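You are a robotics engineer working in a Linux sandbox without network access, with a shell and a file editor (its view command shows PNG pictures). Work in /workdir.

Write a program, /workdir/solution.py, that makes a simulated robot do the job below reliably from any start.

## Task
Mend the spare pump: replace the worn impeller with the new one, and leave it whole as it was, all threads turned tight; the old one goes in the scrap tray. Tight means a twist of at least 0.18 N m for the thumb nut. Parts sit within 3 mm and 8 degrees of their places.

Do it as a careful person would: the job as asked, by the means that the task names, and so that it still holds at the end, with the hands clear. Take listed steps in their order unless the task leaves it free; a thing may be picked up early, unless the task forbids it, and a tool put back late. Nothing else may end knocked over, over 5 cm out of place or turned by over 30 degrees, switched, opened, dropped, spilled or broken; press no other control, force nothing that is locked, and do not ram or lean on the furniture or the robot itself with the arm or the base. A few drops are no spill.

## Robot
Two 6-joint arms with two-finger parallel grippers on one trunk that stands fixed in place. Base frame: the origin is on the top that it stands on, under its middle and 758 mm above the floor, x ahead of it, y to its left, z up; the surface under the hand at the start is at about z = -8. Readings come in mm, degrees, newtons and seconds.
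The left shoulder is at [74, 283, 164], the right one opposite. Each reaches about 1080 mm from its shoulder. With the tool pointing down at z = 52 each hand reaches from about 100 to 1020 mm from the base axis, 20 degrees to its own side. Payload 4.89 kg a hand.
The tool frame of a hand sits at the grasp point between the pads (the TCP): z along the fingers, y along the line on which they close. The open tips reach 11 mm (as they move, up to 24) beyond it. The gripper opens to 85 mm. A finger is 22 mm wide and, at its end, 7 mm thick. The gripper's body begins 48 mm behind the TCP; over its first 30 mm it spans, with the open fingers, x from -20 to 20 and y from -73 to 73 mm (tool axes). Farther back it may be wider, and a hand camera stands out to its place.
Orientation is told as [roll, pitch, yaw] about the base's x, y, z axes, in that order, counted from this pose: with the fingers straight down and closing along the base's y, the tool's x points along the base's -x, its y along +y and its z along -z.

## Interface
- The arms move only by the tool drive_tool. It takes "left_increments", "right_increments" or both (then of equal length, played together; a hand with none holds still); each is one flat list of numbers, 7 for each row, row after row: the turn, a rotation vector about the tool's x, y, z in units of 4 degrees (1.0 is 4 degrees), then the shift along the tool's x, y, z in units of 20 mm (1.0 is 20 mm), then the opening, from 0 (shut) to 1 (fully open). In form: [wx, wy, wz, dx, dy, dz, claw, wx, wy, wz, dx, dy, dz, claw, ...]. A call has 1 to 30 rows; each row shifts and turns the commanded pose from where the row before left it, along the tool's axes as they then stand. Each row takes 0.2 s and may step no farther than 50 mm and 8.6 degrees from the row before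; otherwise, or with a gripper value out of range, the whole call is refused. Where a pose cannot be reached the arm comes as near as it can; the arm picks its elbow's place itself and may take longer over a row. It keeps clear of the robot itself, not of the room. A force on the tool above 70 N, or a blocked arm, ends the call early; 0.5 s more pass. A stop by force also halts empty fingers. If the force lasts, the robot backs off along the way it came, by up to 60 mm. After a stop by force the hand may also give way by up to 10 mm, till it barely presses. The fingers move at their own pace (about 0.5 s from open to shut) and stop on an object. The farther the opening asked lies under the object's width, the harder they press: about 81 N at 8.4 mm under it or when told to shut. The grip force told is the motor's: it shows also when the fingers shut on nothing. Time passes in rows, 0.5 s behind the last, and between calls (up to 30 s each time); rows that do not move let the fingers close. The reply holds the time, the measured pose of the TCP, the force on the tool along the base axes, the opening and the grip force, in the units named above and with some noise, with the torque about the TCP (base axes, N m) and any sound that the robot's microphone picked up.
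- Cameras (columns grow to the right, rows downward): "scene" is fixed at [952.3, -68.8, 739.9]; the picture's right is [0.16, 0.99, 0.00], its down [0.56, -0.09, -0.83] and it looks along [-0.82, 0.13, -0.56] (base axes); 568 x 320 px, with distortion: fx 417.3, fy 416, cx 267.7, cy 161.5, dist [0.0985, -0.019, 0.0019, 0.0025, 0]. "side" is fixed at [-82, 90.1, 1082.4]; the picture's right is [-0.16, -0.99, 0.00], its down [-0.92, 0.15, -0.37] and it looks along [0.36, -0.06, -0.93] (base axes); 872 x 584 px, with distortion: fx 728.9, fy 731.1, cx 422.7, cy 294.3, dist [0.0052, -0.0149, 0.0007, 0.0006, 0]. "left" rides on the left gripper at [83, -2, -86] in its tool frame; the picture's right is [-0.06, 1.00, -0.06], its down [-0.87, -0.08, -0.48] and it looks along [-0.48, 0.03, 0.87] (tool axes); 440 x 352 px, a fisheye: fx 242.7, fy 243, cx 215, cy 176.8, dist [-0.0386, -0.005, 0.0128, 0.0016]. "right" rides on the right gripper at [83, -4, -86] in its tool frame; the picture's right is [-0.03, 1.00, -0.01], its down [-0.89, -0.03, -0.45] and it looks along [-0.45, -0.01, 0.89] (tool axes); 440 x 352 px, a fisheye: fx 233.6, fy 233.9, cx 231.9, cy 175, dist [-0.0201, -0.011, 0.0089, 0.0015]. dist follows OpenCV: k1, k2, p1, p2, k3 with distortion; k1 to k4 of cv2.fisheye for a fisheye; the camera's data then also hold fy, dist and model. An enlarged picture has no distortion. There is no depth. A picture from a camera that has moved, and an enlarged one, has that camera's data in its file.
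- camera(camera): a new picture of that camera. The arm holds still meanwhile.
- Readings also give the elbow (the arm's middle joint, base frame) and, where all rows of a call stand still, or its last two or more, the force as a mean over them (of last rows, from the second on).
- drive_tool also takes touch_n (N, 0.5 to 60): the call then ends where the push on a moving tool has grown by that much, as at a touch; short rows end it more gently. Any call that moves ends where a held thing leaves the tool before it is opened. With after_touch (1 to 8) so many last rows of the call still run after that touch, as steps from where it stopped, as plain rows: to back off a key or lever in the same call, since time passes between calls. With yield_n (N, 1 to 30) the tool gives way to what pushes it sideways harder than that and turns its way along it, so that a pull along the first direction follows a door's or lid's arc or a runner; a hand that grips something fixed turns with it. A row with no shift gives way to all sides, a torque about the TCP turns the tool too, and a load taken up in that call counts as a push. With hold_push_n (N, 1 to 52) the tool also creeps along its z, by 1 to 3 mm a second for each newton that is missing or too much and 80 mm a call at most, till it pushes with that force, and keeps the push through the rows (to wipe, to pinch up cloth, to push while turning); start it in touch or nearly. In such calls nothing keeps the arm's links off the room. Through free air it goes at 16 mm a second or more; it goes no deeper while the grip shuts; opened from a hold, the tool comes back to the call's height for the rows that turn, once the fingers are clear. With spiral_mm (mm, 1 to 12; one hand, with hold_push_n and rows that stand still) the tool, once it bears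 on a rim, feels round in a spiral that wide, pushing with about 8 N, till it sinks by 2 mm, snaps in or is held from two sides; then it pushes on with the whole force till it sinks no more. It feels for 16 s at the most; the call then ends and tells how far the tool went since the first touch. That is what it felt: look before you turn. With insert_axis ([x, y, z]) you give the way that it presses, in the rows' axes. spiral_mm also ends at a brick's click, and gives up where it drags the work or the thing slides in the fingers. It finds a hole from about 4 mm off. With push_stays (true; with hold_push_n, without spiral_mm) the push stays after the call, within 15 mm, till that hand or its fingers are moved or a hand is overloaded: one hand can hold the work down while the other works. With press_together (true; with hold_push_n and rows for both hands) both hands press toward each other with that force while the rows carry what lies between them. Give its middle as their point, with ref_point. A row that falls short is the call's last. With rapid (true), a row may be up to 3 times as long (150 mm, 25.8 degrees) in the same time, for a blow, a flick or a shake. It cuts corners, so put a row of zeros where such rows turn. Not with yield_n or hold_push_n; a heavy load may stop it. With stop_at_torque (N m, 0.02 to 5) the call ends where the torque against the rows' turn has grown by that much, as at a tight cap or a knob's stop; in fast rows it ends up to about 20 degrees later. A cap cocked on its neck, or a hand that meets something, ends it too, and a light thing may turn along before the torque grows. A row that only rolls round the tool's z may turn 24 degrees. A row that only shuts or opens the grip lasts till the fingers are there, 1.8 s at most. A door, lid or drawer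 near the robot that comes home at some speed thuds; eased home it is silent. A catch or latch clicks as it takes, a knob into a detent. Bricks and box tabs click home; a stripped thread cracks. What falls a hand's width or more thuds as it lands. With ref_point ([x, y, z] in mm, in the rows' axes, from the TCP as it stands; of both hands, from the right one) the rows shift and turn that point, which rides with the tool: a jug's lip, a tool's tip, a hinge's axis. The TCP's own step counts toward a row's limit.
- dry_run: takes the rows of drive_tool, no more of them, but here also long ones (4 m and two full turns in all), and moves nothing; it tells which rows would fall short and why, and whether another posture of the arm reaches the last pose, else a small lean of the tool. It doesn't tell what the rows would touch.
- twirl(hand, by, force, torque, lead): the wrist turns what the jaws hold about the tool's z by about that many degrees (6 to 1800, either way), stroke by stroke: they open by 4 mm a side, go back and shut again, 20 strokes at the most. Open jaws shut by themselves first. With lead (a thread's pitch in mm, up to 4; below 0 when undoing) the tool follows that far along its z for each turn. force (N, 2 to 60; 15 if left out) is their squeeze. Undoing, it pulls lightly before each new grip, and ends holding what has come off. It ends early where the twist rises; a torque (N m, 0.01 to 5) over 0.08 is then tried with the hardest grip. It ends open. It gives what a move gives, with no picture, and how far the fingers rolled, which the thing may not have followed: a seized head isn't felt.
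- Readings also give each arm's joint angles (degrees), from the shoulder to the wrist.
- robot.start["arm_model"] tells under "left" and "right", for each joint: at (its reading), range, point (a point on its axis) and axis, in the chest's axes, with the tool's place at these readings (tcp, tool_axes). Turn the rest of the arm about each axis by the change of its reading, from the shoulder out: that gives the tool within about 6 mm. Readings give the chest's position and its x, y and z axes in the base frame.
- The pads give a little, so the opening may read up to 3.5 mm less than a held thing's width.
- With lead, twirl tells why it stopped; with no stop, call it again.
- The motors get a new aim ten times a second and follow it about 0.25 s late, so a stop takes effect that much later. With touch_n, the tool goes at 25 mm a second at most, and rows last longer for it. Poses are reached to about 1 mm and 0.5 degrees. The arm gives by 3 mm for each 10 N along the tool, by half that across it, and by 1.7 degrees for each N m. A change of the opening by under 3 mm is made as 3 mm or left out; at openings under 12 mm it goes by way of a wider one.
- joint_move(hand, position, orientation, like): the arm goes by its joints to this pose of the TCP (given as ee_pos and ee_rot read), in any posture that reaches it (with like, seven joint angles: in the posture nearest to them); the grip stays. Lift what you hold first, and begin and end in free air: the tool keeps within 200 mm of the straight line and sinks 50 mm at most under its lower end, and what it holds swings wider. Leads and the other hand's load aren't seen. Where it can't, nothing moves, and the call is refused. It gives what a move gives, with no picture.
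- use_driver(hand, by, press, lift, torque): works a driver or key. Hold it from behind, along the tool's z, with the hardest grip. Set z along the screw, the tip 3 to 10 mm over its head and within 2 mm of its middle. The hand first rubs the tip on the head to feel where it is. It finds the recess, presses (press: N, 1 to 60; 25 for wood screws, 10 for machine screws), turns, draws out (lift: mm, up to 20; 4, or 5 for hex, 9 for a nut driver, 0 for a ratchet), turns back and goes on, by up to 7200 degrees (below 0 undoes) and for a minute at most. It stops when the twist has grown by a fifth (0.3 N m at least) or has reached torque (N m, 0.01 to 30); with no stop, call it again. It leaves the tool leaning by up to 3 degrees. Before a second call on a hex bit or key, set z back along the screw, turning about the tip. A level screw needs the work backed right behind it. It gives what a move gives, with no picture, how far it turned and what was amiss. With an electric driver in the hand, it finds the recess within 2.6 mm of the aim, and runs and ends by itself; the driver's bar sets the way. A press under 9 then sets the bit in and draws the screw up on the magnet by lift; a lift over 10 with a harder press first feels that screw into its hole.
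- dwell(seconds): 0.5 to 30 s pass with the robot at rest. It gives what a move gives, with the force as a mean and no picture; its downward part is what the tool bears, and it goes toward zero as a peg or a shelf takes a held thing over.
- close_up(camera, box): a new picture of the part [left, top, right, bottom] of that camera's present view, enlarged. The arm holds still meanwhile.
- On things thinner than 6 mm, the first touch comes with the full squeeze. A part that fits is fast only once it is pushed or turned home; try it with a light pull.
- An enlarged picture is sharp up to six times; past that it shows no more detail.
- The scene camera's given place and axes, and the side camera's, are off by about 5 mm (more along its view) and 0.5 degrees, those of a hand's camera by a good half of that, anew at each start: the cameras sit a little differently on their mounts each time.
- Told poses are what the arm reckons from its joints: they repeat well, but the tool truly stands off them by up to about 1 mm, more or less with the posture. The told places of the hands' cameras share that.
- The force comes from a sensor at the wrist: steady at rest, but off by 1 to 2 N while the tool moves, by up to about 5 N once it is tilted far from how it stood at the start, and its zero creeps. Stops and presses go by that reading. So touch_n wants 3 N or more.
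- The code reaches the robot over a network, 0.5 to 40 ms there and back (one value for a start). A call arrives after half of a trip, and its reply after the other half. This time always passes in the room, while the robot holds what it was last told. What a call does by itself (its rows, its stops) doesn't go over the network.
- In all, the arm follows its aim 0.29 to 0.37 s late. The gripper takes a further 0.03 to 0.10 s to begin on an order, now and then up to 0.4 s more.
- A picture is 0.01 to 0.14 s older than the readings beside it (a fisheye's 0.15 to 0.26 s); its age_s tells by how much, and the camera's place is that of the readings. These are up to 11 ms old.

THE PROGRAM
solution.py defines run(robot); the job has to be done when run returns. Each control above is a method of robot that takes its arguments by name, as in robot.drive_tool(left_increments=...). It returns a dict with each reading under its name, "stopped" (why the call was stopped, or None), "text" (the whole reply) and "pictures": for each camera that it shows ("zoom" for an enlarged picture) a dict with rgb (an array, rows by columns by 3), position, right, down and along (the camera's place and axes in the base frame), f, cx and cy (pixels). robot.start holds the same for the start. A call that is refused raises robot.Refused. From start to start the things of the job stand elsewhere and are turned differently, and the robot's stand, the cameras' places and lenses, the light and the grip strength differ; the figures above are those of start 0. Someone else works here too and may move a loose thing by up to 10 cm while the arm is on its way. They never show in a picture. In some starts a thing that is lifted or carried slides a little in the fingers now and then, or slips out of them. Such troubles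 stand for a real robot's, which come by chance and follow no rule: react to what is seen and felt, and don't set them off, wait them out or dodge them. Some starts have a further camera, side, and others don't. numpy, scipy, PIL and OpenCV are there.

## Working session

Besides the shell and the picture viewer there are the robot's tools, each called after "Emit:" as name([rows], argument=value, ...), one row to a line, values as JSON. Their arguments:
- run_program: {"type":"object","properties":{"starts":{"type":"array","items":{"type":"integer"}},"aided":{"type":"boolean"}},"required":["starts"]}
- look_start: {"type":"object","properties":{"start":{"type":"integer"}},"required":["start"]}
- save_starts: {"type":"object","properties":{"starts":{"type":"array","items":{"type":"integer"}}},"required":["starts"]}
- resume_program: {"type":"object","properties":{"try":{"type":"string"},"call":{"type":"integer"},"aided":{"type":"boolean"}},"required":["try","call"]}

Start 0 reads:
time_s: 0.0
left_ee_pos: [509.3, 329.9, 388.3]
left_ee_rot: [0.0, 0.0, 0.0]
left_contact_force: [0.3, -0.2, 0.3]
left_torque: [0.02, 0.04, 0.0]
left_width: 85.1
left_grasp_force: 0.1
left_joint angles: [-5.7, -6.9, 0.0, 90.5, 83.5, 90.0, -5.7]
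left_elbow: [10.0, 408.0, 586.1]
right_ee_pos: [464.8, -94.1, 392.3]
right_ee_rot: [0.1, 0.0, -0.1]
right_contact_force: [-0.2, -0.1, -0.2]
right_torque: [0.02, -0.03, -0.01]
right_width: 85.1
right_grasp_force: 0.0
right_joint angles: [23.8, 1.7, 0.0, 81.7, 83.4, 89.9, 23.9]
right_elbow: [69.0, -409.0, 589.0]
chest position: [0.0, 0.1, 164.0]
chest axes: [[1.0, 0.0, 0.0], [0.0, 1.0, 0.0], [0.0, 0.0, 1.0]]
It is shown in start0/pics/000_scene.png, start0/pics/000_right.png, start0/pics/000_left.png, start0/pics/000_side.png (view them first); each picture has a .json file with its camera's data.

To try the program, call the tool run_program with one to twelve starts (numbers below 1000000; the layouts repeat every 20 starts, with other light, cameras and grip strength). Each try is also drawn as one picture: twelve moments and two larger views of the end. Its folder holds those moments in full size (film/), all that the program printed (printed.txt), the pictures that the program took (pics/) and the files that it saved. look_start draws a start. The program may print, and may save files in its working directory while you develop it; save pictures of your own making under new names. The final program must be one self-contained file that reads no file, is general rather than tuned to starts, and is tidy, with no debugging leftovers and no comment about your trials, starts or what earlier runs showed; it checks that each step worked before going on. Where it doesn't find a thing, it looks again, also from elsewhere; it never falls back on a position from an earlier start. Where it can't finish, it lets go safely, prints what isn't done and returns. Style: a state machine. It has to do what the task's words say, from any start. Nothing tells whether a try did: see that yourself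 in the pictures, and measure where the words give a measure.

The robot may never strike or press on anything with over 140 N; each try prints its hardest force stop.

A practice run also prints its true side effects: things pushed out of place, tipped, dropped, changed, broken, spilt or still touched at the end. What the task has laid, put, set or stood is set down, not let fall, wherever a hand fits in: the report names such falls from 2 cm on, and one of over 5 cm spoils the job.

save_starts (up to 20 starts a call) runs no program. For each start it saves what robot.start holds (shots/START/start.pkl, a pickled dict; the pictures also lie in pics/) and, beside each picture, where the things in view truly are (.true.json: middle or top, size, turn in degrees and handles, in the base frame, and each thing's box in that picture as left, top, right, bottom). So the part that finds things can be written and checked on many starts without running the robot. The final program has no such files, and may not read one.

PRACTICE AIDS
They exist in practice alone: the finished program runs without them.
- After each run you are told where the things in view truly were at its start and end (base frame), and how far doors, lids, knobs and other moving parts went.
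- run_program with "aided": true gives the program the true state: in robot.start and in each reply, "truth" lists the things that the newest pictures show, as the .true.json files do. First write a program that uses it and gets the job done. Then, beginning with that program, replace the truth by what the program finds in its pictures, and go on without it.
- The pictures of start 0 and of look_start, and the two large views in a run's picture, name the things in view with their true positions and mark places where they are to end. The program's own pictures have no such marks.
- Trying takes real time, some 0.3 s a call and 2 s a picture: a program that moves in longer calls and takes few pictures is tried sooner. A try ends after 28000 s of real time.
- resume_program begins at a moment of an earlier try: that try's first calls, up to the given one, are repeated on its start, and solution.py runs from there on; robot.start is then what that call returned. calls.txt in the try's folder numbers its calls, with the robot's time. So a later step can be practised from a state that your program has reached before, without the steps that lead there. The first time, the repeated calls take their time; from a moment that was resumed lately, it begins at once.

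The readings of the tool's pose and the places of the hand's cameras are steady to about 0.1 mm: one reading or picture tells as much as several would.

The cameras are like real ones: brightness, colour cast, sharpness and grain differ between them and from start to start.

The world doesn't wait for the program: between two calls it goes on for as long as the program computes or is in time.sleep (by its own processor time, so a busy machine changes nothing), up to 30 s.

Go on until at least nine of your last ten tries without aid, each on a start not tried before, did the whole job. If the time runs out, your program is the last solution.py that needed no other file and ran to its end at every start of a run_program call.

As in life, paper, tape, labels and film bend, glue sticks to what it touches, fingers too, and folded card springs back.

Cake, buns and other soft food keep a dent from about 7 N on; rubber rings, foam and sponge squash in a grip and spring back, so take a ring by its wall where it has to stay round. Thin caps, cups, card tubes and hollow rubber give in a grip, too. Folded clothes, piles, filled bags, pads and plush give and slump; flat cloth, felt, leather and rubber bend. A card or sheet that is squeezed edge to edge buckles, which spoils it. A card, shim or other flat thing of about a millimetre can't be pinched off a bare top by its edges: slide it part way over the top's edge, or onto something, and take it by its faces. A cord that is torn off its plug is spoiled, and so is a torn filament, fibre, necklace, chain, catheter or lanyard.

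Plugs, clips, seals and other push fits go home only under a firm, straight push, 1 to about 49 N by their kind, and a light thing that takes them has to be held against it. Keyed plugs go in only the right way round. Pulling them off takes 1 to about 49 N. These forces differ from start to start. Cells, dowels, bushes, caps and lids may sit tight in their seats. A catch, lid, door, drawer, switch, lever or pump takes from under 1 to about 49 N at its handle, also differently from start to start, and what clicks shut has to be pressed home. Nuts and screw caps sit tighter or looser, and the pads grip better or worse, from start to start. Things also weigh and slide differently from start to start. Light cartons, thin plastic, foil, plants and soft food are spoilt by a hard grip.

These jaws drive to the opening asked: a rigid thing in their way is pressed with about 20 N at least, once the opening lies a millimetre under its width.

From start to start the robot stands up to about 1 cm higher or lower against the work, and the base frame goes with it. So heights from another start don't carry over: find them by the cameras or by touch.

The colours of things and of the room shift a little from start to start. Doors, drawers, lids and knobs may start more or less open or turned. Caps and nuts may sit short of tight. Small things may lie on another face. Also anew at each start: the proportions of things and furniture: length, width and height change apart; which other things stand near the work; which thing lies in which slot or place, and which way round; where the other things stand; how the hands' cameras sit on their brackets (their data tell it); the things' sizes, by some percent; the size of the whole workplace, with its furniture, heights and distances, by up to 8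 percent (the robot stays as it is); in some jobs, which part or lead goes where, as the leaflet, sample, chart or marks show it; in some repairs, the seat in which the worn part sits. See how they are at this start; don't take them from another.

```bash
cd /workdir; ls -laR . | head -50; cat start0/pics/*.json; nproc; free -g; python3 -c "import cv2, scipy, numpy; print(cv2.__version__, scipy.__version__, numpy.__version__)"
```

```text
.:
total 16
drwxr-xr-x  4 agent agent 4096 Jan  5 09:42 .
drwxr-xr-x 22 root  root  4096 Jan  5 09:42 ..
drwxr-xr-x  2 agent agent 4096 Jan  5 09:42 pics
drwxr-xr-x  3 agent agent 4096 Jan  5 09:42 start0

./pics:
total 8
drwxr-xr-x 2 agent agent 4096 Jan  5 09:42 .
drwxr-xr-x 4 agent agent 4096 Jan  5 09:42 ..

./start0:
total 12
drwxr-xr-x 3 agent agent 4096 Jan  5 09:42 .
drwxr-xr-x 4 agent agent 4096 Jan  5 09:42 ..
drwxr-xr-x 2 agent agent 4096 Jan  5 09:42 pics

./start0/pics:
total 1404
drwxr-xr-x 2 agent agent   4096 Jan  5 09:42 .
drwxr-xr-x 3 agent agent   4096 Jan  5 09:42 ..
-rw-r--r-- 1 agent agent    269 Jan  1  1970 000_left.json
-rw-r--r-- 1 agent agent 212089 Jan  1  1970 000_left.png
-rw-r--r-- 1 agent agent    271 Jan  1  1970 000_right.json
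-rw-r--r-- 1 agent agent 219230 Jan  1  1970 000_right.png
-rw-r--r-- 1 agent agent    268 Jan  1  1970 000_scene.json
-rw-r--r-- 1 agent agent 243718 Jan  1  1970 000_scene.png
-rw-r--r-- 1 agent agent    270 Jan  1  1970 000_side.json
-rw-r--r-- 1 agent agent 729154 Jan  1  1970 000_side.png
{"position": [427.1, 329.3, 474.4], "right": [0.0564, 0.9965, 0.062], "down": [0.8734, -0.0794, 0.4805], "along": [0.4837, 0.027, -0.8748], "f": 242.7, "cx": 215.0, "cy": 176.8, "fy": 243.0, "dist": [-0.0386, -0.005, 0.0128, 0.0016], "model": "fisheye", "age_s": 0.218}{"position": [382.2, -99.4, 478.3], "right": [0.0316, 0.9994, 0.0087], "down": [0.8922, -0.0321, 0.4506], "along": [0.4507, -0.0066, -0.8927], "f": 233.6, "cx": 231.9, "cy": 175.0, "fy": 233.9, "dist": [-0.0201, -0.011, 0.0089, 0.0015], "model": "fisheye", "age_s": 0.16}{"position": [952.3, -68.8, 739.9], "right": [0.156, 0.9878, 0.0], "down": [0.5555, -0.0877, -0.8269], "along": [-0.8168, 0.129, -0.5624], "f": 417.3, "cx": 267.7, "cy": 161.5, "fy": 416.0, "dist": [0.0985, -0.019, 0.0019, 0.0025, 0], "model": "radial", "age_s": 0.04}{"position": [-82.0, 90.1, 1082.4], "right": [-0.1642, -0.9864, 0.0], "down": [-0.9164, 0.1526, -0.37], "along": [0.365, -0.0608, -0.929], "f": 728.9, "cx": 422.7, "cy": 294.3, "fy": 731.1, "dist": [0.0052, -0.0149, 0.0007, 0.0006, 0], "model": "radial", "age_s": 0.041}2
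               total        used        free      shared  buff/cache   available
Mem:               3           0           3           0           0           3
Swap:              0           0           0
4.12.0 1.16.1 2.3.5
```

View /workdir/start0/pics/000_scene.png

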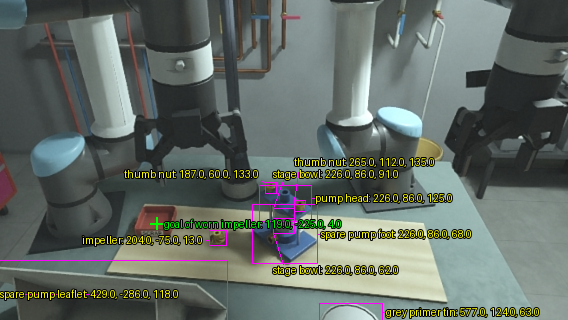

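View /workdir/start0/pics/000_right.png

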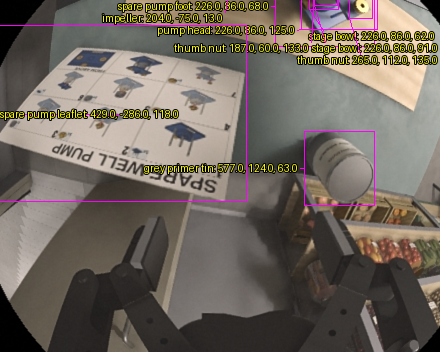

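View /workdir/start0/pics/000_left.png

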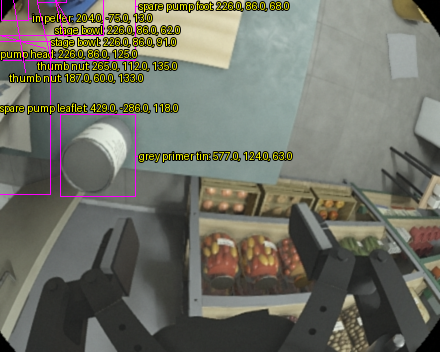

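View /workdir/start0/pics/000_side.png

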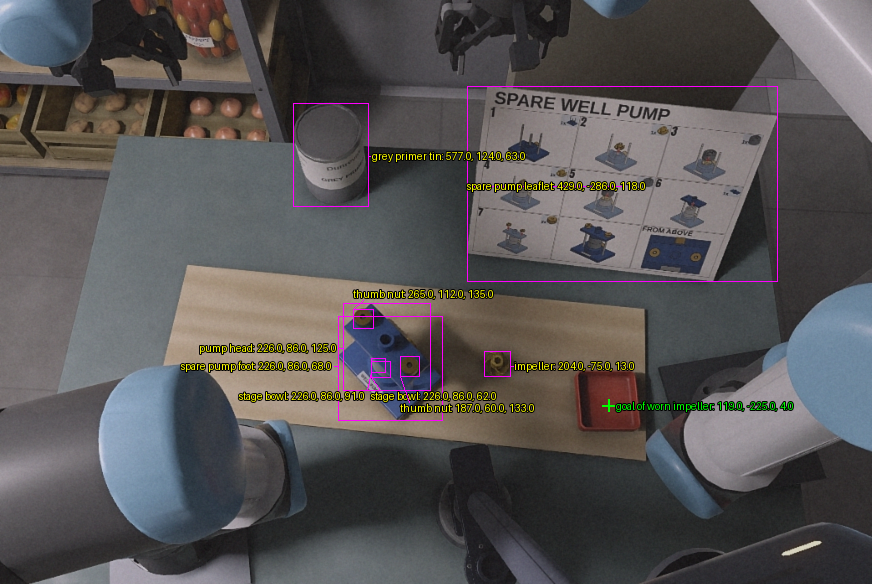

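Emit:
save_starts(starts=[0,1,2,3,4,5,6,7,8,9,10,11,12,13,14,15,16,17,18,19])

```text
shots/0: start.pkl, pics/000_scene.true.json, pics/000_right.true.json, pics/000_left.true.json, pics/000_side.true.json
shots/1: start.pkl, pics/000_scene.true.json, pics/000_right.true.json, pics/000_left.true.json, pics/000_side.true.json
shots/2: start.pkl, pics/000_scene.true.json, pics/000_right.true.json, pics/000_left.true.json, pics/000_side.true.json
shots/3: start.pkl, pics/000_scene.true.json, pics/000_right.true.json, pics/000_left.true.json, pics/000_side.true.json
shots/4: start.pkl, pics/000_scene.true.json, pics/000_right.true.json, pics/000_left.true.json, pics/000_side.true.json
shots/5: start.pkl, pics/000_scene.true.json, pics/000_right.true.json, pics/000_left.true.json, pics/000_side.true.json
shots/6: start.pkl, pics/000_scene.true.json, pics/000_right.true.json, pics/000_left.true.json, pics/000_side.true.json
shots/7: start.pkl, pics/000_scene.true.json, pics/000_right.true.json, pics/000_left.true.json, pics/000_side.true.json
shots/8: start.pkl, pics/000_scene.true.json, pics/000_right.true.json, pics/000_left.true.json, pics/000_side.true.json
shots/9: start.pkl, pics/000_scene.true.json, pics/000_right.true.json, pics/000_left.true.json, pics/000_side.true.json
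shots/10: start.pkl, pics/000_scene.true.json, pics/000_right.true.json, pics/000_left.true.json, pics/000_side.true.json
shots/11: start.pkl, pics/000_scene.true.json, pics/000_right.true.json, pics/000_left.true.json, pics/000_side.true.json
shots/12: start.pkl, pics/000_scene.true.json, pics/000_right.true.json, pics/000_left.true.json, pics/000_side.true.json
shots/13: start.pkl, pics/000_scene.true.json, pics/000_right.true.json, pics/000_left.true.json, pics/000_side.true.json
shots/14: start.pkl, pics/000_scene.true.json, pics/000_right.true.json, pics/000_left.true.json, pics/000_side.true.json
shots/15: start.pkl, pics/000_scene.true.json, pics/000_right.true.json, pics/000_left.true.json, pics/000_side.true.json
shots/16: start.pkl, pics/000_scene.true.json, pics/000_right.true.json, pics/000_left.true.json, pics/000_side.true.json
shots/17: start.pkl, pics/000_scene.true.json, pics/000_right.true.json, pics/000_left.true.json, pics/000_side.true.json
shots/18: start.pkl, pics/000_scene.true.json, pics/000_right.true.json, pics/000_left.true.json, pics/000_side.true.json
shots/19: start.pkl, pics/000_scene.true.json, pics/000_right.true.json, pics/000_left.true.json, pics/000_side.true.json
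```

```bash
cd /workdir; ls -R shots | head -40; cat shots/0/pics/*side.true.json
```

```text
shots:
0
1
10
11
12
13
14
15
16
17
18
19
2
3
4
5
6
7
8
9

shots/0:
pics
start.pkl

shots/0/pics:
000_left.json
000_left.png
000_left.true.json
000_right.json
000_right.png
000_right.true.json
000_scene.json
000_scene.png
000_scene.true.json
000_side.json
000_side.png
000_side.true.json

{"time_s": 0.0, "things": [{"name": "spare pump foot", "centre": [226.0, 86.0, 68.0], "size": [135.0, 95.0, 137.0], "yaw": -146.0, "tilt": 0, "foot_top_z": [0.0, 136.0], "box": [338, 316, 442, 420]}, {"name": "impeller", "centre": [204.0, -75.0, 13.0], "size": [39.0, 39.0, 27.0], "yaw": 151.0, "tilt": 0, "foot_top_z": [0.0, 27.0], "box": [484, 351, 510, 376]}, {"name": "stage bowl", "centre": [226.0, 86.0, 62.0], "size": [50.0, 50.0, 34.0], "yaw": -146.0, "tilt": 0, "foot_top_z": [45.0, 79.0], "box": [371, 361, 390, 377]}, {"name": "stage bowl", "centre": [226.0, 86.0, 91.0], "size": [50.0, 50.0, 34.0], "yaw": -146.0, "tilt": 0, "foot_top_z": [73.0, 108.0], "box": [371, 358, 385, 372]}, {"name": "pump head", "centre": [226.0, 86.0, 125.0], "size": [121.0, 52.0, 46.0], "yaw": -146.0, "tilt": 0, "foot_top_z": [102.0, 148.0], "box": [343, 303, 430, 390]}, {"name": "thumb nut", "centre": [265.0, 112.0, 135.0], "size": [24.0, 24.0, 17.0], "yaw": 136.0, "tilt": 0, "foot_top_z": [126.0, 143.0], "box": [353, 309, 373, 328]}, {"name": "thumb nut", "centre": [187.0, 60.0, 133.0], "size": [24.0, 24.0, 17.0], "yaw": -44.0, "tilt": 0, "foot_top_z": [124.0, 141.0], "box": [400, 356, 419, 376]}, {"name": "scrap", "top": [119.0, -225.0, 4.0], "size": [83.0, 83.0], "yaw": 80.0}, {"name": "spare pump leaflet", "centre": [429.0, -286.0, 118.0], "size": [400.0, 184.0, 253.0], "yaw": -107.0, "tilt": 0, "foot_top_z":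 [-8.0, 245.0], "box": [467, 86, 777, 281]}, {"name": "grey primer tin", "centre": [577.0, 124.0, 63.0], "size": [105.0, 105.0, 143.0], "yaw": -66.0, "tilt": 0, "foot_top_z": [-8.0, 135.0], "box": [293, 103, 368, 206]}]}
```

```bash
cd /workdir; cat > show_truth.py <<'E'
import json,glob,pickle,sys
for s in range(20):
    th={}
    for f in sorted(glob.glob(f'shots/{s}/pics/*.true.json')):
        for t in json.load(open(f))['things']:
            k=(t['name'],tuple(t.get('centre',t.get('top'))))
            th[k]=t
    d=pickle.load(open(f'shots/{s}/start.pkl','rb'))
    print('== start',s,list(d['pictures']),d['left_ee_pos'],d['right_ee_pos'],d['chest position'], [ (k,v['rgb'].shape, [round(x) for x in v['position']]) for k,v in d['pictures'].items() if k in('scene','side')])
    for k,t in th.items():
        print('   ',{a:b for a,b in t.items() if a not in('box','tilt')})
E
python3 show_truth.py | sed "s/'//g; s/\.0//g" | head -150; python3 -c "
import pickle
d=pickle.load(open('shots/0/start.pkl','rb'))
for k,v in d.items():
    if k!='pictures': print(k,':',v)
print({k:v for k,v in d['pictures']['left'].items() if k!='rgb'})
"
```

```text
== start 0 [scene, right, left, side] [509.3, 329.9, 388.3] [464.8, -94.1, 392.3] [0, 0.1, 164] [(scene, (320, 568, 3), [952, -69, 740]), (side, (584, 872, 3), [-82, 90, 1082])]
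    {name: spare pump foot, centre: [226, 86, 68], size: [135, 95, 137], yaw: -146, foot_top_z: [0, 136]}
    {name: impeller, centre: [204, -75, 13], size: [39, 39, 27], yaw: 151, foot_top_z: [0, 27]}
    {name: stage bowl, centre: [226, 86, 62], size: [50, 50, 34], yaw: -146, foot_top_z: [45, 79]}
    {name: stage bowl, centre: [226, 86, 91], size: [50, 50, 34], yaw: -146, foot_top_z: [73, 108]}
    {name: pump head, centre: [226, 86, 125], size: [121, 52, 46], yaw: -146, foot_top_z: [102, 148]}
    {name: thumb nut, centre: [265, 112, 135], size: [24, 24, 17], yaw: 136, foot_top_z: [126, 143]}
    {name: thumb nut, centre: [187, 60, 133], size: [24, 24, 17], yaw: -44, foot_top_z: [124, 141]}
    {name: scrap, top: [119, -225, 4], size: [83, 83], yaw: 80}
    {name: spare pump leaflet, centre: [429, -286, 118], size: [400, 184, 253], yaw: -107, foot_top_z: [-8, 245]}
    {name: grey primer tin, centre: [577, 124, 63], size: [105, 105, 143], yaw: -66, foot_top_z: [-8, 135]}
== start 1 [scene, right, left, side] [456.3, 130.8, 404] [488.1, -276.4, 354.1] [-0.1, 0, 164.1] [(scene, (320, 568, 3), [-100, -2, 837]), (side, (584, 872, 3), [825, 37, 768])]
    {name: spare pump foot, centre: [225, 33, 74], size: [143, 100, 137], yaw: -84, foot_top_z: [5, 143]}
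    {name: impeller, centre: [237, 151, 19], size: [41, 41, 27], yaw: -26, foot_top_z: [5, 33]}
    {name: stage bowl, centre: [225, 33, 68], size: [53, 53, 35], yaw: -84, foot_top_z: [51, 85]}
    {name: stage bowl, centre: [225, 33, 97], size: [53, 53, 35], yaw: -84, foot_top_z: [79, 114]}
    {name: pump head, centre: [225, 32, 132], size: [127, 55, 47], yaw: -84, foot_top_z: [107, 157]}
    {name: thumb nut, centre: [219, 82, 141], size: [26, 26, 17], yaw: -102, foot_top_z: [132, 150]}
    {name: thumb nut, centre: [230, -17, 138], size: [26, 26, 17], yaw: -84, foot_top_z: [129, 147]}
    {name: scrap, top: [207, -237, 9], size: [84, 84], yaw: -8}
    {name: spare pump leaflet, centre: [494, -213, 124], size: [401, 184, 254], yaw: -92, foot_top_z: [-3, 250]}
    {name: sprats tin, centre: [510, 117, 47], size: [80, 80, 100], yaw: -155, foot_top_z: [-3, 97]}
    {name: scrap tray, centre: [207, -237, 17], size: [89, 89, 23], yaw: -8, foot_top_z: [5, 29]}
== start 2 [scene, right, left, side] [560, 33.1, 369.3] [538.7, -571.2, 378.9] [-0.1, 0.3, 164] [(scene, (320, 568, 3), [918, -201, 862]), (side, (584, 872, 3), [-8, -88, 1074])]
    {name: spare pump foot, centre: [308, -80, 65], size: [138, 97, 130], yaw: -85, foot_top_z: [0, 130]}
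    {name: impeller, centre: [290, 90, 13], size: [40, 40, 26], yaw: 51, foot_top_z: [0, 26]}
    {name: stage bowl, centre: [308, -80, 60], size: [52, 52, 33], yaw: -85, foot_top_z: [43, 76]}
    {name: stage bowl, centre: [308, -80, 86], size: [52, 52, 33], yaw: -85, foot_top_z: [70, 103]}
    {name: pump head, centre: [308, -80, 119], size: [124, 53, 44], yaw: -85, foot_top_z: [97, 141]}
    {name: thumb nut, centre: [303, -32, 128], size: [25, 25, 16], yaw: -159, foot_top_z: [120, 137]}
    {name: thumb nut, centre: [312, -128, 128], size: [25, 25, 16], yaw: 89, foot_top_z: [120, 136]}
    {name: scrap, top: [232, -271, 4], size: [87, 87], yaw: 85}
    {name: spare pump leaflet, centre: [539, -194, 121], size: [410, 188, 259], yaw: -92, foot_top_z: [-9, 250]}
    {name: preserve jar, centre: [601, 363, 106], size: [150, 150, 229], yaw: -36, foot_top_z: [-9, 220]}
== start 3 [scene, right, left, side] [520.6, 209.2, 380.9] [488.2, -277.1, 305.7] [-0.1, -0.1, 164.4] [(scene, (320, 568, 3), [-115, -978, 865]), (side, (584, 872, 3), [-61, 156, 992])]
    {name: spare pump foot, centre: [240, 15, 62], size: [132, 93, 123], yaw: -80, foot_top_z: [1, 124]}
    {name: impeller, centre: [307, 235, 13], size: [38, 38, 25], yaw: -66, foot_top_z: [1, 25]}
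    {name: stage bowl, centre: [240, 15, 57], size: [49, 49, 31], yaw: -80, foot_top_z: [41, 72]}
    {name: stage bowl, centre: [240, 15, 82], size: [49, 49, 31], yaw: -80, foot_top_z: [67, 98]}
    {name: pump head, centre: [240, 14, 114], size: [118, 51, 42], yaw: -80, foot_top_z: [92, 136]}
    {name: thumb nut, centre: [232, 60, 121], size: [24, 24, 15], yaw: 19, foot_top_z: [114, 129]}
    {name: thumb nut, centre: [248, -30, 120], size: [24, 24, 15], yaw: -80, foot_top_z: [112, 127]}
    {name: scrap, top: [189, -234, 4], size: [84, 84], yaw: -100}
    {name: spare pump leaflet, centre: [487, -199, 115], size: [387, 177, 244], yaw: -92, foot_top_z: [-7, 237]}
    {name: preserve jar, centre: [562, 510, 102], size: [142, 142, 218], yaw: 5, foot_top_z: [-7, 211]}
    {name: scrap tray, centre: [189, -234, 13], size: [89, 89, 25], yaw: -100, foot_top_z: [1, 25]}
== start 4 [scene, right, left, side] [634.8, 416.7, 302.7] [529.3, -184.4, 378.1] [-0.1, -0.1, 164] [(scene, (320, 568, 3), [1136, 120, 1177]), (side, (584, 872, 3), [54, 90, 1078])]
    {name: spare pump foot, centre: [343, 52, 68], size: [133, 93, 122], yaw: -101, foot_top_z: [7, 128]}
    {name: impeller, centre: [272, 275, 19], size: [38, 38, 24], yaw: -86, foot_top_z: [7, 31]}
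    {name: stage bowl, centre: [343, 52, 62], size: [50, 50, 31], yaw: -101, foot_top_z: [47, 78]}
    {name: stage bowl, centre: [343, 52, 88], size: [50, 50, 31], yaw: -101, foot_top_z: [72, 103]}
    {name: pump head, centre: [343, 52, 118], size: [119, 51, 41], yaw: -101, foot_top_z: [97, 140]}
    {name: thumb nut, centre: [352, 98, 126], size: [24, 24, 15], yaw: -177, foot_top_z: [118, 133]}
    {name: thumb nut, centre: [334, 7, 125], size: [24, 24, 15], yaw: -101, foot_top_z: [117, 132]}
    {name: scrap, top: [276, -163, 11], size: [87, 87], yaw: -179}
    {name: spare pump leaflet, centre: [565, -152, 124], size: [397, 182, 251], yaw: -97, foot_top_z: [-1, 250]}
    {name: scrap tray, centre: [276, -163, 19], size: [93, 93, 25], yaw: -179, foot_top_z: [7, 32]}
== start 5 [scene, right, left, side] [571.7, 371.9, 367.3] [556.3, -71.3, 362.5] [-0.1, -0.2, 164.1] [(scene, (320, 568, 3), [-2, -1119, 865]), (side, (584, 872, 3), [302, 48, 1157])]
    {name: spare pump foot, centre: [352, 74, 63], size: [136, 95, 126], yaw: -72, foot_top_z: [0, 126]}
    {name: stage bowl, centre: [351, 74, 58], size: [51, 51, 32], yaw: -72, foot_top_z: [42, 74]}
    {name: impeller, centre: [345, -113, 13], size: [39, 39, 25], yaw: -58, foot_top_z: [0, 25]}
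    {name: stage bowl, centre: [351, 74, 84], size: [51, 51, 32], yaw: -72, foot_top_z: [68, 100]}
    {name: pump head, centre: [352, 73, 116], size: [121, 52, 43], yaw: -72, foot_top_z: [93, 138]}
    {name: thumb nut, centre: [337, 119, 124], size: [24, 24, 16], yaw: 74, foot_top_z: [116, 132]}
    {name: thumb nut, centre: [366, 29, 122], size: [24, 24, 16], yaw: -72, foot_top_z: [114, 130]}
    {name: scrap, top: [255, -72, 4], size: [86, 86], yaw: -141}
    {name: spare pump leaflet, centre: [607, -220, 119], size: [402, 184, 254], yaw: -80, foot_top_z: [-8, 246]}
    {name: sprats tin, centre: [567, 266, 42], size: [80, 80, 101], yaw: -77, foot_top_z: [-8, 92]}
    {name: pump parts board, centre: [314, -7, -4], size: [720, 231, 9], yaw: -81, foot_top_z: [-8, 0]}
== start 6 [scene, right, left, side] [559.8, 33, 343.3] [467.6, -395.2, 296] [0, -0.2, 164.1] [(scene, (320, 568, 3), [100, 580, 487]), (side, (584, 872, 3), [198, -64, 1024])]
    {name: spare pump foot, centre: [338, -107, 63], size: [135, 94, 122], yaw: -91, foot_top_z: [2, 124]}
    {name: stage bowl, centre: [337, -107, 58], size: [50, 50, 31], yaw: -91, foot_top_z: [43, 73]}
    {name: impeller, centre: [324, 16, 14], size: [39, 39, 24], yaw: 22, foot_top_z: [2, 26]}
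    {name: stage bowl, centre: [337, -107, 83], size: [50, 50, 31], yaw: -91, foot_top_z: [68, 99]}
    {name: pump head, centre: [337, -107, 114], size: [121, 52, 42], yaw: -91, foot_top_z: [93, 136]}
    {name: thumb nut, centre: [338, -60, 122], size: [24, 24, 15], yaw: 169, foot_top_z: [114, 129]}
    {name: thumb nut, centre: [337, -154, 121], size: [24, 24, 15], yaw: -91, foot_top_z: [113, 128]}
    {name: scrap, top: [238, -366, 5], size: [93, 93], yaw: 76}
    {name: spare pump leaflet, centre: [525, -296, 118], size: [394, 181, 249], yaw: -95, foot_top_z: [-6, 243]}
    {name: putty carton, centre: [550, 30, 88], size: [56, 47, 188], yaw: 12, foot_top_z: [-6, 181]}
    {name: scrap tray, centre: [238, -366, 13], size: [99, 99, 23], yaw: 76, foot_top_z: [2, 25]}
    {name: pump parts board, centre: [295, -73, -2], size: [701, 233, 8], yaw: -94, foot_top_z: [-6, 2]}
== start 7 [scene, right, left, side] [385.1, -50.9, 376.8] [485.6, -508, 350.9] [-0.2, 0, 163.9] [(scene, (320, 568, 3), [859, -554, 716]), (side, (584, 872, 3), [124, 718, 346])]
    {name: spare pump foot, centre: [276, -142, 68], size: [145, 101, 128], yaw: -95, foot_top_z: [4, 131]}
    {name: impeller, centre: [273, 144, 17], size: [41, 41, 25], yaw: -77, foot_top_z: [4, 29]}
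    {name: stage bowl, centre: [275, -142, 62], size: [54, 54, 32], yaw: -95, foot_top_z: [46, 78]}
    {name: stage bowl, centre: [275, -142, 89], size: [54, 54, 32], yaw: -95, foot_top_z: [73, 105]}
    {name: pump head, centre: [275, -142, 121], size: [129, 56, 43], yaw: -95, foot_top_z: [98, 144]}
    {name: thumb nut, centre: [279, -92, 129], size: [26, 26, 16], yaw: -83, foot_top_z: [121, 137]}
    {name: thumb nut, centre: [271, -192, 127], size: [26, 26, 16], yaw: -95, foot_top_z: [119, 136]}
    {name: scrap, top: [203, -313, 8], size: [85, 85], yaw: -175}
    {name: spare pump leaflet, centre: [512, -241, 124], size: [409, 188, 258], yaw: -97, foot_top_z: [-5, 254]}
    {name: pump parts board, centre: [260, -21, 0], size: [715, 232, 9], yaw: -93, foot_top_z: [-5, 4]}
== start 8 [scene, right, left, side] [596.5, 268.2, 347.8] [503.9, -247.1, 394.9] [-0.1, 0.1, 164] [(scene, (320, 568, 3), [992, -804, 915]), (side, (584, 872, 3), [18, -682, 713])]
    {name: spare pump foot, centre: [347, 30, 67], size: [142, 99, 132], yaw: -111, foot_top_z: [1, 133]}
    {name: impeller, centre: [222, 211, 14], size: [41, 41, 26], yaw: 19, foot_top_z: [1, 27]}
    {name: stage bowl, centre: [346, 30, 61], size: [53, 53, 33], yaw: -111, foot_top_z: [45, 78]}
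    {name: stage bowl, centre: [346, 30, 89], size: [53, 53, 33], yaw: -111, foot_top_z: [72, 105]}
    {name: pump head, centre: [346, 30, 122], size: [127, 55, 45], yaw: -111, foot_top_z: [99, 144]}
    {name: thumb nut, centre: [364, 76, 129], size: [25, 25, 17], yaw: -111, foot_top_z: [121, 137]}
    {name: thumb nut, centre: [329, -16, 129], size: [25, 25, 17], yaw: -111, foot_top_z: [121, 137]}
    {name: scrap, top: [330, -297, 5], size: [88, 88], yaw: -170}
    {name: preserve jar, centre: [587, 298, 50], size: [85, 85, 114], yaw: 22, foot_top_z: [-7, 107]}
    {name: spare pump leaflet, centre: [582, -168, 121], size: [404, 185, 255], yaw: -84, foot_top_z: [-7, 248]}
    {name: starch bottle, centre: [493, 497, 109], size: [73, 51, 231], yaw: -92, foot_top_z: [-7, 224]}
    {name: scrap tray, centre: [330, -297, 14], size: [94, 94, 26], yaw: -170, foot_top_z: [1, 27]}
== start 9 [scene, right, left, side] [535.3, 167.9, 310.7] [540.1, -353.8, 350.6] [-0, 0, 164] [(scene, (320, 568, 3), [193, -837, 648]), (side, (584, 872, 3), [86, -150, 1062])]
    {name: spare pump foot, centre: [319, -28, 73], size: [144, 100, 133], yaw: -78, foot_top_z: [6, 139]}
    {name: impeller, centre: [252, 221, 19], size: [41, 41, 27], yaw: -84, foot_top_z: [6, 33]}
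    {name: stage bowl, centre: [319, -28, 67], size: [54, 54, 33], yaw: -78, foot_top_z: [50, 84]}
    {name: stage bowl, centre: [319, -28, 95], size: [54, 54, 33], yaw: -78, foot_top_z: [78, 111]}
    {name: pump head, centre: [319, -28, 128], size: [128, 56, 45], yaw: -78, foot_top_z: [105, 151]}
    {name: thumb nut, centre: [308, 21, 135], size: [26, 26, 17], yaw: -78, foot_top_z: [127, 144]}
    {name: thumb nut, centre: [329, -77, 135], size: [26, 26, 17], yaw: -78, foot_top_z: [127, 144]}
    {name: scrap, top: [288, -260, 10], size: [87, 87], yaw: 94}
    {name: spare pump leaflet, centre: [618, -238, 127], size: [409, 187, 258], yaw: -85, foot_top_z: [-2, 256]}
    {name: pump parts board, centre: [318, 49, 2], size: [735, 232, 8], yaw: -86, foot_top_z: [-2, 6]}
    {name: scrap tray, centre: [288, -260, 19], size: [92, 92, 27], yaw: 94, foot_top_z: [6, 33]}
== start 10 [scene, right, left, side] [557.7, 61.7, 340.8] [463.4, -434.2, 340.3] [0, 0.1, 164] [(scene, (320, 568, 3), [806, -536, 685]), (side, (584, 872, 3), [-296, 489, 472])]
    {name: spare pump foot, centre: [211, -24, 68], size: [133, 93, 133], yaw: -145, foot_top_z: [2, 134]}
    {name: impeller, centre: [186, 141, 15], size: [38, 38, 26], yaw: -89, foot_top_z: [2, 28]}
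    {name: stage bowl, centre: [210, -23, 62], size: [50, 50, 33], yaw: -145, foot_top_z: [46, 79]}
    {name: stage bowl, centre: [210, -23, 90], size: [50, 50, 33], yaw: -145, foot_top_z: [73, 106]}
    {name: pump head, centre: [210, -23, 123], size: [119, 52, 45], yaw: -145, foot_top_z: [100, 146]}
    {name: thumb nut, centre: [248, 3, 131], size: [24, 24, 17], yaw: 158, foot_top_z: [123, 140]}
    {name: thumb nut, centre: [173, -50, 132], size: [24, 24, 17], yaw: -127, foot_top_z: [123, 140]}
    {name: scrap, top: [149, -280, 5], size: [91, 91], yaw: 87}
    {name: spare pump leaflet, centre: [434, -240, 117], size: [393, 180, 248], yaw: -91, foot_top_z: [-7, 242]}
    {name: light bulb box, centre: [516, 235, 40], size: [51, 51, 94], yaw: -169, foot_top_z: [-7, 87]}
== start 11 [scene, right, left, side] [463.5, 104.6, 388.5] [638.6, -433.7, 299.1] [-0, 0.1, 163.9] [(scene, (320, 568, 3), [966, 256, 801]), (side, (584, 872, 3), [-4, 61, 1087])]
    {name: spare pump foot, centre: [275, -21, 69], size: [138, 97, 126], yaw: -65, foot_top_z: [6, 132]}
    {name: impeller, centre: [315, 230, 18], size: [40, 40, 25], yaw: 157, foot_top_z: [6, 31]}
    {name: stage bowl, centre: [275, -21, 63], size: [52, 52, 32], yaw: -65, foot_top_z: [48, 79]}
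    {name: stage bowl, centre: [275, -21, 89], size: [52, 52, 32], yaw: -65, foot_top_z: [74, 105]}
    {name: pump head, centre: [275, -21, 121], size: [124, 53, 43], yaw: -65, foot_top_z: [100, 142]}
    {name: thumb nut, centre: [255, 22, 129], size: [25, 25, 16], yaw: 178, foot_top_z: [121, 137]}
    {name: thumb nut, centre: [295, -64, 130], size: [25, 25, 16], yaw: -111, foot_top_z: [122, 138]}
    {name: scrap, top: [182, -237, 9], size: [89, 89], yaw: 81}
    {name: starch bottle, centre: [494, 50, 111], size: [72, 50, 226], yaw: -50, foot_top_z: [-2, 224]}
    {name: putty carton, centre: [538, 186, 92], size: [57, 47, 188], yaw: 7, foot_top_z: [-2, 186]}
    {name: spare pump leaflet, centre: [489, -270, 123], size: [396, 181, 250], yaw: -101, foot_top_z: [-2, 248]}
    {name: pump parts board, centre: [260, 55, 2], size: [691, 224, 8], yaw: -97, foot_top_z: [-2, 6]}
== start 12 [scene, right, left, side] [549.1, 115.7, 332] [533.5, -384.5, 350.9] [0, 0, 164] [(scene, (320, 568, 3), [8, -851, 614]), (side, (584, 872, 3), [17, -225, 1011])]
    {name: spare pump foot, centre: [318, -51, 73], size: [139, 97, 134], yaw: -49, foot_top_z: [5, 140]}
    {name: impeller, centre: [291, 111, 19], size: [40, 40, 27], yaw: -132, foot_top_z: [6, 32]}
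    {name: stage bowl, centre: [318, -51, 67], size: [52, 52, 34], yaw: -49, foot_top_z: [50, 84]}
    {name: stage bowl, centre: [318, -51, 95], size: [52, 52, 34], yaw: -49, foot_top_z: [78, 112]}
    {name: pump head, centre: [318, -51, 128], size: [124, 54, 46], yaw: -49, foot_top_z: [106, 151]}
    {name: thumb nut, centre: [286, -15, 136], size: [25, 25, 17], yaw: 55, foot_top_z: [128, 145]}
    {name: thumb nut, centre: [349, -88, 137], size: [25, 25, 17], yaw: 51, foot_top_z: [129, 146]}
stopped : None
text : time_s: 0.0
left_ee_pos: [509.3, 329.9, 388.3]
left_ee_rot: [0.0, 0.0, 0.0]
left_contact_force: [0.3, -0.2, 0.3]
left_torque: [0.02, 0.04, 0.0]
left_width: 85.1
left_grasp_force: 0.1
left_joint angles: [-5.7, -6.9, 0.0, 90.5, 83.5, 90.0, -5.7]
left_elbow: [10.0, 408.0, 586.1]
right_ee_pos: [464.8, -94.1, 392.3]
right_ee_rot: [0.1, 0.0, -0.1]
right_contact_force: [-0.2, -0.1, -0.2]
right_torque: [0.02, -0.03, -0.01]
right_width: 85.1
right_grasp_force: 0.0
right_joint angles: [23.8, 1.7, 0.0, 81.7, 83.4, 89.9, 23.9]
right_elbow: [69.0, -409.0, 589.0]
chest position: [0.0, 0.1, 164.0]
chest axes: [[1.0, 0.0, 0.0], [0.0, 1.0, 0.0], [0.0, 0.0, 1.0]]
time_s : 0.0
left_ee_pos : [509.3, 329.9, 388.3]
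left_ee_rot : [0.0, 0.0, 0.0]
left_contact_force : [0.3, -0.2, 0.3]
left_torque : [0.02, 0.04, 0.0]
left_width : 85.1
left_grasp_force : 0.1
left_joint angles : [-5.7, -6.9, 0.0, 90.5, 83.5, 90.0, -5.7]
left_elbow : [10.0, 408.0, 586.1]
right_ee_pos : [464.8, -94.1, 392.3]
right_ee_rot : [0.1, 0.0, -0.1]
right_contact_force : [-0.2, -0.1, -0.2]
right_torque : [0.02, -0.03, -0.01]
right_width : 85.1
right_grasp_force : 0.0
right_joint angles : [23.8, 1.7, 0.0, 81.7, 83.4, 89.9, 23.9]
right_elbow : [69.0, -409.0, 589.0]
chest position : [0.0, 0.1, 164.0]
chest axes : [[1.0, 0.0, 0.0], [0.0, 1.0, 0.0], [0.0, 0.0, 1.0]]
arm_model : {'left': {'at': [-5.66, -6.94, 0.01, 90.45, 83.55, 90.0, -5.67], 'range': [[-170.0, 170.0], [-95.0, 112.0], [0.0, 0.0], [2.0, 164.0], [-66.0, 273.0], [-170.0, 170.0], [-175.0, 175.0]], 'point': [[60.0, 420.0, 0.0], [73.6, 282.7, 0.0], [73.6, 282.7, 0.0], [9.6, 408.0, 421.9], [397.2, 446.4, 466.2], [409.7, 320.0, 466.2], [509.3, 329.9, 366.3]], 'axis': [[0.0, 0.0, -1.0], [-0.0987, 0.9951, 0.0], [0.0, 0.0, 0.0], [-0.0987, 0.9951, 0.0], [0.0987, -0.9951, 0.0], [0.9951, 0.0987, 0.0006], [-0.0006, -0.0001, 1.0]], 'slides': [False, False, False, False, False, False, False], 'tcp': [509.4, 329.9, 224.2], 'tool_axes': [[-1.0, 0.0002, -0.0006], [0.0002, 1.0, 0.0001], [0.0006, 0.0001, -1.0]]}, 'right': {'at': [23.82, 1.68, 0.0, 81.66, 83.37, 89.87, 23.94], 'range': [[-170.0, 170.0], [-95.0, 112.0], [0.0, 0.0], [2.0, 164.0], [-66.0, 273.0], [-170.0, 170.0], [-175.0, 175.0]], 'point': [[60.0, -420.0, 0.0], [4.3, -293.8, 0.0], [4.3, -293.8, 0.0], [68.5, -408.6, 424.9], [424.7, -251.4, 470.4], [373.5, -135.2, 470.4], [464.9, -94.6, 370.4]], 'axis': [[0.0, 0.0, 1.0], [-0.4038, 0.9149, 0.0], [0.0, 0.0, 0.0], [-0.4038, 0.9149, 0.0], [0.4038, -0.9149, 0.0], [-0.9149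, -0.4038, -0.0007], [-0.0003, 0.0023, -1.0]], 'slides': [False, False, False, False, False, False, False], 'tcp': [464.9, -94.2, 228.4], 'tool_axes': [[-1.0, 0.0023, 0.0003], [0.0023, 1.0, 0.0023], [-0.0003, 0.0023, -1.0]]}}
{'position': array([427.1, 329.3, 474.4]), 'right': array([0.0564, 0.9965, 0.062 ]), 'down': array([ 0.8734, -0.0794,  0.4805]), 'along': array([ 0.4837,  0.027 , -0.8748]), 'f': 242.7, 'cx': 215.0, 'cy': 176.8, 'fy': 243.0, 'dist': array([-0.0386, -0.005 ,  0.0128,  0.0016]), 'model': 'fisheye', 'age_s': 0.218}
```

```bash
cd /workdir; python3 show_truth.py | sed "s/'//g; s/\.0//g" | tail -n +150 | grep -v "stage bowl\|pump head" | sed 's/name: //; s/centre: //; s/foot_top_z/z/'; python3 - <<'E'
import cv2,numpy as np
ims=[cv2.imread(f'shots/{s}/pics/000_scene.png') for s in range(20)]
for i,im in enumerate(ims): cv2.putText(im,str(i),(5,20),0,0.7,(0,255,255),2)
cv2.imwrite('pics/sheetA.png',np.vstack([np.hstack(ims[i:i+3]) for i in range(0,12,3)]))
ims.append(ims[0]*0)
cv2.imwrite('pics/sheetB.png',np.vstack([np.hstack(ims[i:i+3]) for i in range(12,21,3)]))
E
```

```text
    {thumb nut, [349, -88, 137], size: [25, 25, 17], yaw: 51, z: [129, 146]}
    {scrap, top: [285, -285, 9], size: [89, 89], yaw: 88}
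    {light bulb box, [532, 69, 45], size: [52, 52, 94], yaw: 14, z: [-2, 92]}
    {spare pump leaflet, [599, -285, 123], size: [397, 182, 251], yaw: -79, z: [-2, 248]}
    {preserve jar, [526, 378, 109], size: [145, 145, 222], yaw: -49, z: [-2, 220]}
    {scrap tray, [285, -285, 17], size: [95, 95, 23], yaw: 88, z: [6, 28]}
    {pump parts board, [295, -9, 2], size: [714, 236, 8], yaw: -82, z: [-2, 6]}
== start 13 [scene, right, left, side] [472.4, -46.5, 388.8] [457.9, -491.2, 301.2] [-0.1, 0.1, 164.1] [(scene, (320, 568, 3), [1045, -836, 761]), (side, (584, 872, 3), [-325, 356, 350])]
    {spare pump foot, [239, -162, 65], size: [136, 95, 131], yaw: -78, z: [-1, 130]}
    {impeller, [205, 67, 12], size: [39, 39, 26], yaw: -174, z: [-1, 25]}
    {thumb nut, [229, -116, 128], size: [24, 24, 16], yaw: 74, z: [120, 136]}
    {thumb nut, [248, -208, 128], size: [24, 24, 16], yaw: 40, z: [119, 136]}
    {scrap, top: [229, -333, 3], size: [93, 93], yaw: 101}
    {spare pump leaflet, [495, -224, 118], size: [402, 184, 254], yaw: -80, z: [-9, 245]}
    {scrap tray, [229, -333, 11], size: [99, 99, 23], yaw: 101, z: [-1, 22]}
== start 14 [scene, right, left, side] [525.3, 409.3, 341.9] [471.4, -56.9, 386.1] [-0, -0.1, 164] [(scene, (320, 568, 3), [1002, -165, 792]), (side, (584, 872, 3), [-3, 70, 1096])]
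    {spare pump foot, [319, 118, 70], size: [138, 96, 125], yaw: -97, z: [7, 132]}
    {impeller, [272, -11, 20], size: [40, 40, 25], yaw: -173, z: [7, 32]}
    {thumb nut, [324, 166, 130], size: [25, 25, 16], yaw: -125, z: [122, 137]}
    {thumb nut, [313, 71, 128], size: [25, 25, 16], yaw: -97, z: [120, 136]}
    {scrap, top: [293, -306, 11], size: [89, 89], yaw: -75}
    {light bulb box, [485, 433, 45], size: [51, 51, 93], yaw: 93, z: [-1, 92]}
    {spare pump leaflet, [566, -205, 122], size: [389, 178, 246], yaw: -86, z: [-1, 245]}
    {pump parts board, [294, -21, 3], size: [674, 231, 8], yaw: -80, z: [-1, 7]}
== start 15 [scene, right, left, side] [555.1, -79.8, 309.6] [522.7, -553.6, 295.3] [-0.1, -0.2, 163.7] [(scene, (320, 568, 3), [-112, -31, 835]), (side, (584, 872, 3), [892, -490, 756])]
    {spare pump foot, [256, -156, 67], size: [139, 97, 131], yaw: -85, z: [1, 133]}
    {impeller, [324, 17, 14], size: [40, 40, 26], yaw: 65, z: [1, 28]}
    {thumb nut, [252, -108, 130], size: [25, 25, 16], yaw: -101, z: [122, 138]}
    {thumb nut, [260, -204, 128], size: [25, 25, 16], yaw: -85, z: [120, 137]}
    {scrap, top: [198, -342, 5], size: [90, 90], yaw: 168}
    {floor soap bottle, [625, -6, 99], size: [73, 51, 211], yaw: -179, z: [-7, 204]}
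    {spare pump leaflet, [497, -331, 120], size: [402, 184, 254], yaw: -101, z: [-7, 247]}
    {pump parts board, [305, -48, -3], size: [736, 230, 8], yaw: -99, z: [-7, 1]}
== start 16 [scene, right, left, side] [557.9, 60.4, 317] [594.5, -483, 339.2] [0.1, -0.1, 164] [(scene, (320, 568, 3), [-13, -752, 761]), (side, (584, 872, 3), [269, -22, 1026])]
    {spare pump foot, [381, -134, 60], size: [133, 93, 123], yaw: -92, z: [-1, 121]}
    {impeller, [338, 82, 11], size: [38, 38, 25], yaw: 179, z: [-1, 23]}
    {thumb nut, [382, -88, 118], size: [24, 24, 15], yaw: -92, z: [110, 125]}
    {thumb nut, [379, -180, 118], size: [24, 24, 15], yaw: 50, z: [111, 126]}
    {scrap, top: [318, -283, 2], size: [89, 89], yaw: -84}
    {spare pump leaflet, [591, -199, 114], size: [390, 179, 247], yaw: -83, z: [-9, 237]}
    {pump parts board, [308, 1, -5], size: [718, 237, 8], yaw: -80, z: [-9, -1]}
== start 17 [scene, right, left, side] [592, 116.4, 296.6] [640.3, -382.3, 293.8] [0.1, -0, 163.9] [(scene, (320, 568, 3), [231, -804, 729]), (side, (584, 872, 3), [181, 31, 1066])]
    {spare pump foot, [316, -8, 64], size: [128, 90, 116], yaw: -61, z: [6, 122]}
    {impeller, [207, 202, 17], size: [37, 37, 23], yaw: 81, z: [6, 29]}
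    {thumb nut, [294, 31, 120], size: [23, 23, 15], yaw: -89, z: [112, 127]}
    {thumb nut, [337, -47, 120], size: [23, 23, 15], yaw: 52, z: [113, 127]}
    {scrap, top: [294, -268, 10], size: [82, 82], yaw: -161}
    {tomato seedling, [498, 186, 55], size: [70, 70, 115], yaw: 159, z: [-2, 112]}
    {spare pump leaflet, [569, -102, 120], size: [387, 177, 244], yaw: -77, z: [-2, 242]}
    {pump parts board, [288, 38, 2], size: [702, 223, 8], yaw: -81, z: [-2, 6]}
== start 18 [scene, right, left, side] [468.5, 308.2, 406.7] [537.6, -159.1, 355.2] [0, 0, 164.1] [(scene, (320, 568, 3), [904, 274, 734]), (side, (584, 872, 3), [56, -49, 1062])]
    {spare pump foot, [278, 82, 72], size: [141, 99, 141], yaw: -76, z: [1, 143]}
    {impeller, [287, 269, 15], size: [40, 40, 28], yaw: -156, z: [1, 30]}
    {thumb nut, [265, 129, 140], size: [25, 25, 18], yaw: -86, z: [131, 149]}
    {thumb nut, [289, 34, 138], size: [25, 25, 18], yaw: -76, z: [129, 147]}
    {scrap, top: [267, -152, 5], size: [91, 91], yaw: 165}
    {spare pump leaflet, [585, -143, 121], size: [406, 186, 257], yaw: -84, z: [-7, 250]}
    {scrap tray, [267, -152, 15], size: [97, 97, 27], yaw: 165, z: [1, 28]}
== start 19 [scene, right, left, side] [560.9, 17.8, 364.7] [519.2, -480.9, 306.8] [0.1, 0.2, 164.1] [(scene, (320, 568, 3), [-8, -805, 713]), (side, (584, 872, 3), [238, -164, 1032])]
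    {spare pump foot, [322, -109, 62], size: [137, 96, 119], yaw: -78, z: [2, 122]}
    {impeller, [279, 22, 14], size: [39, 39, 24], yaw: -132, z: [2, 26]}
    {thumb nut, [311, -63, 118], size: [25, 25, 15], yaw: -78, z: [111, 126]}
    {thumb nut, [331, -156, 118], size: [25, 25, 15], yaw: -78, z: [111, 126]}
    {scrap, top: [283, -289, 6], size: [90, 90], yaw: 106}
    {starch bottle, [543, 106, 108], size: [72, 50, 227], yaw: -137, z: [-6, 221]}
    {putty carton, [316, -500, 89], size: [57, 47, 189], yaw: -31, z: [-6, 183]}
    {spare pump leaflet, [541, -234, 120], size: [398, 182, 251], yaw: -85, z: [-6, 245]}
    {scrap tray, [283, -289, 14], size: [96, 96, 24], yaw: 106, z: [2, 26]}
```

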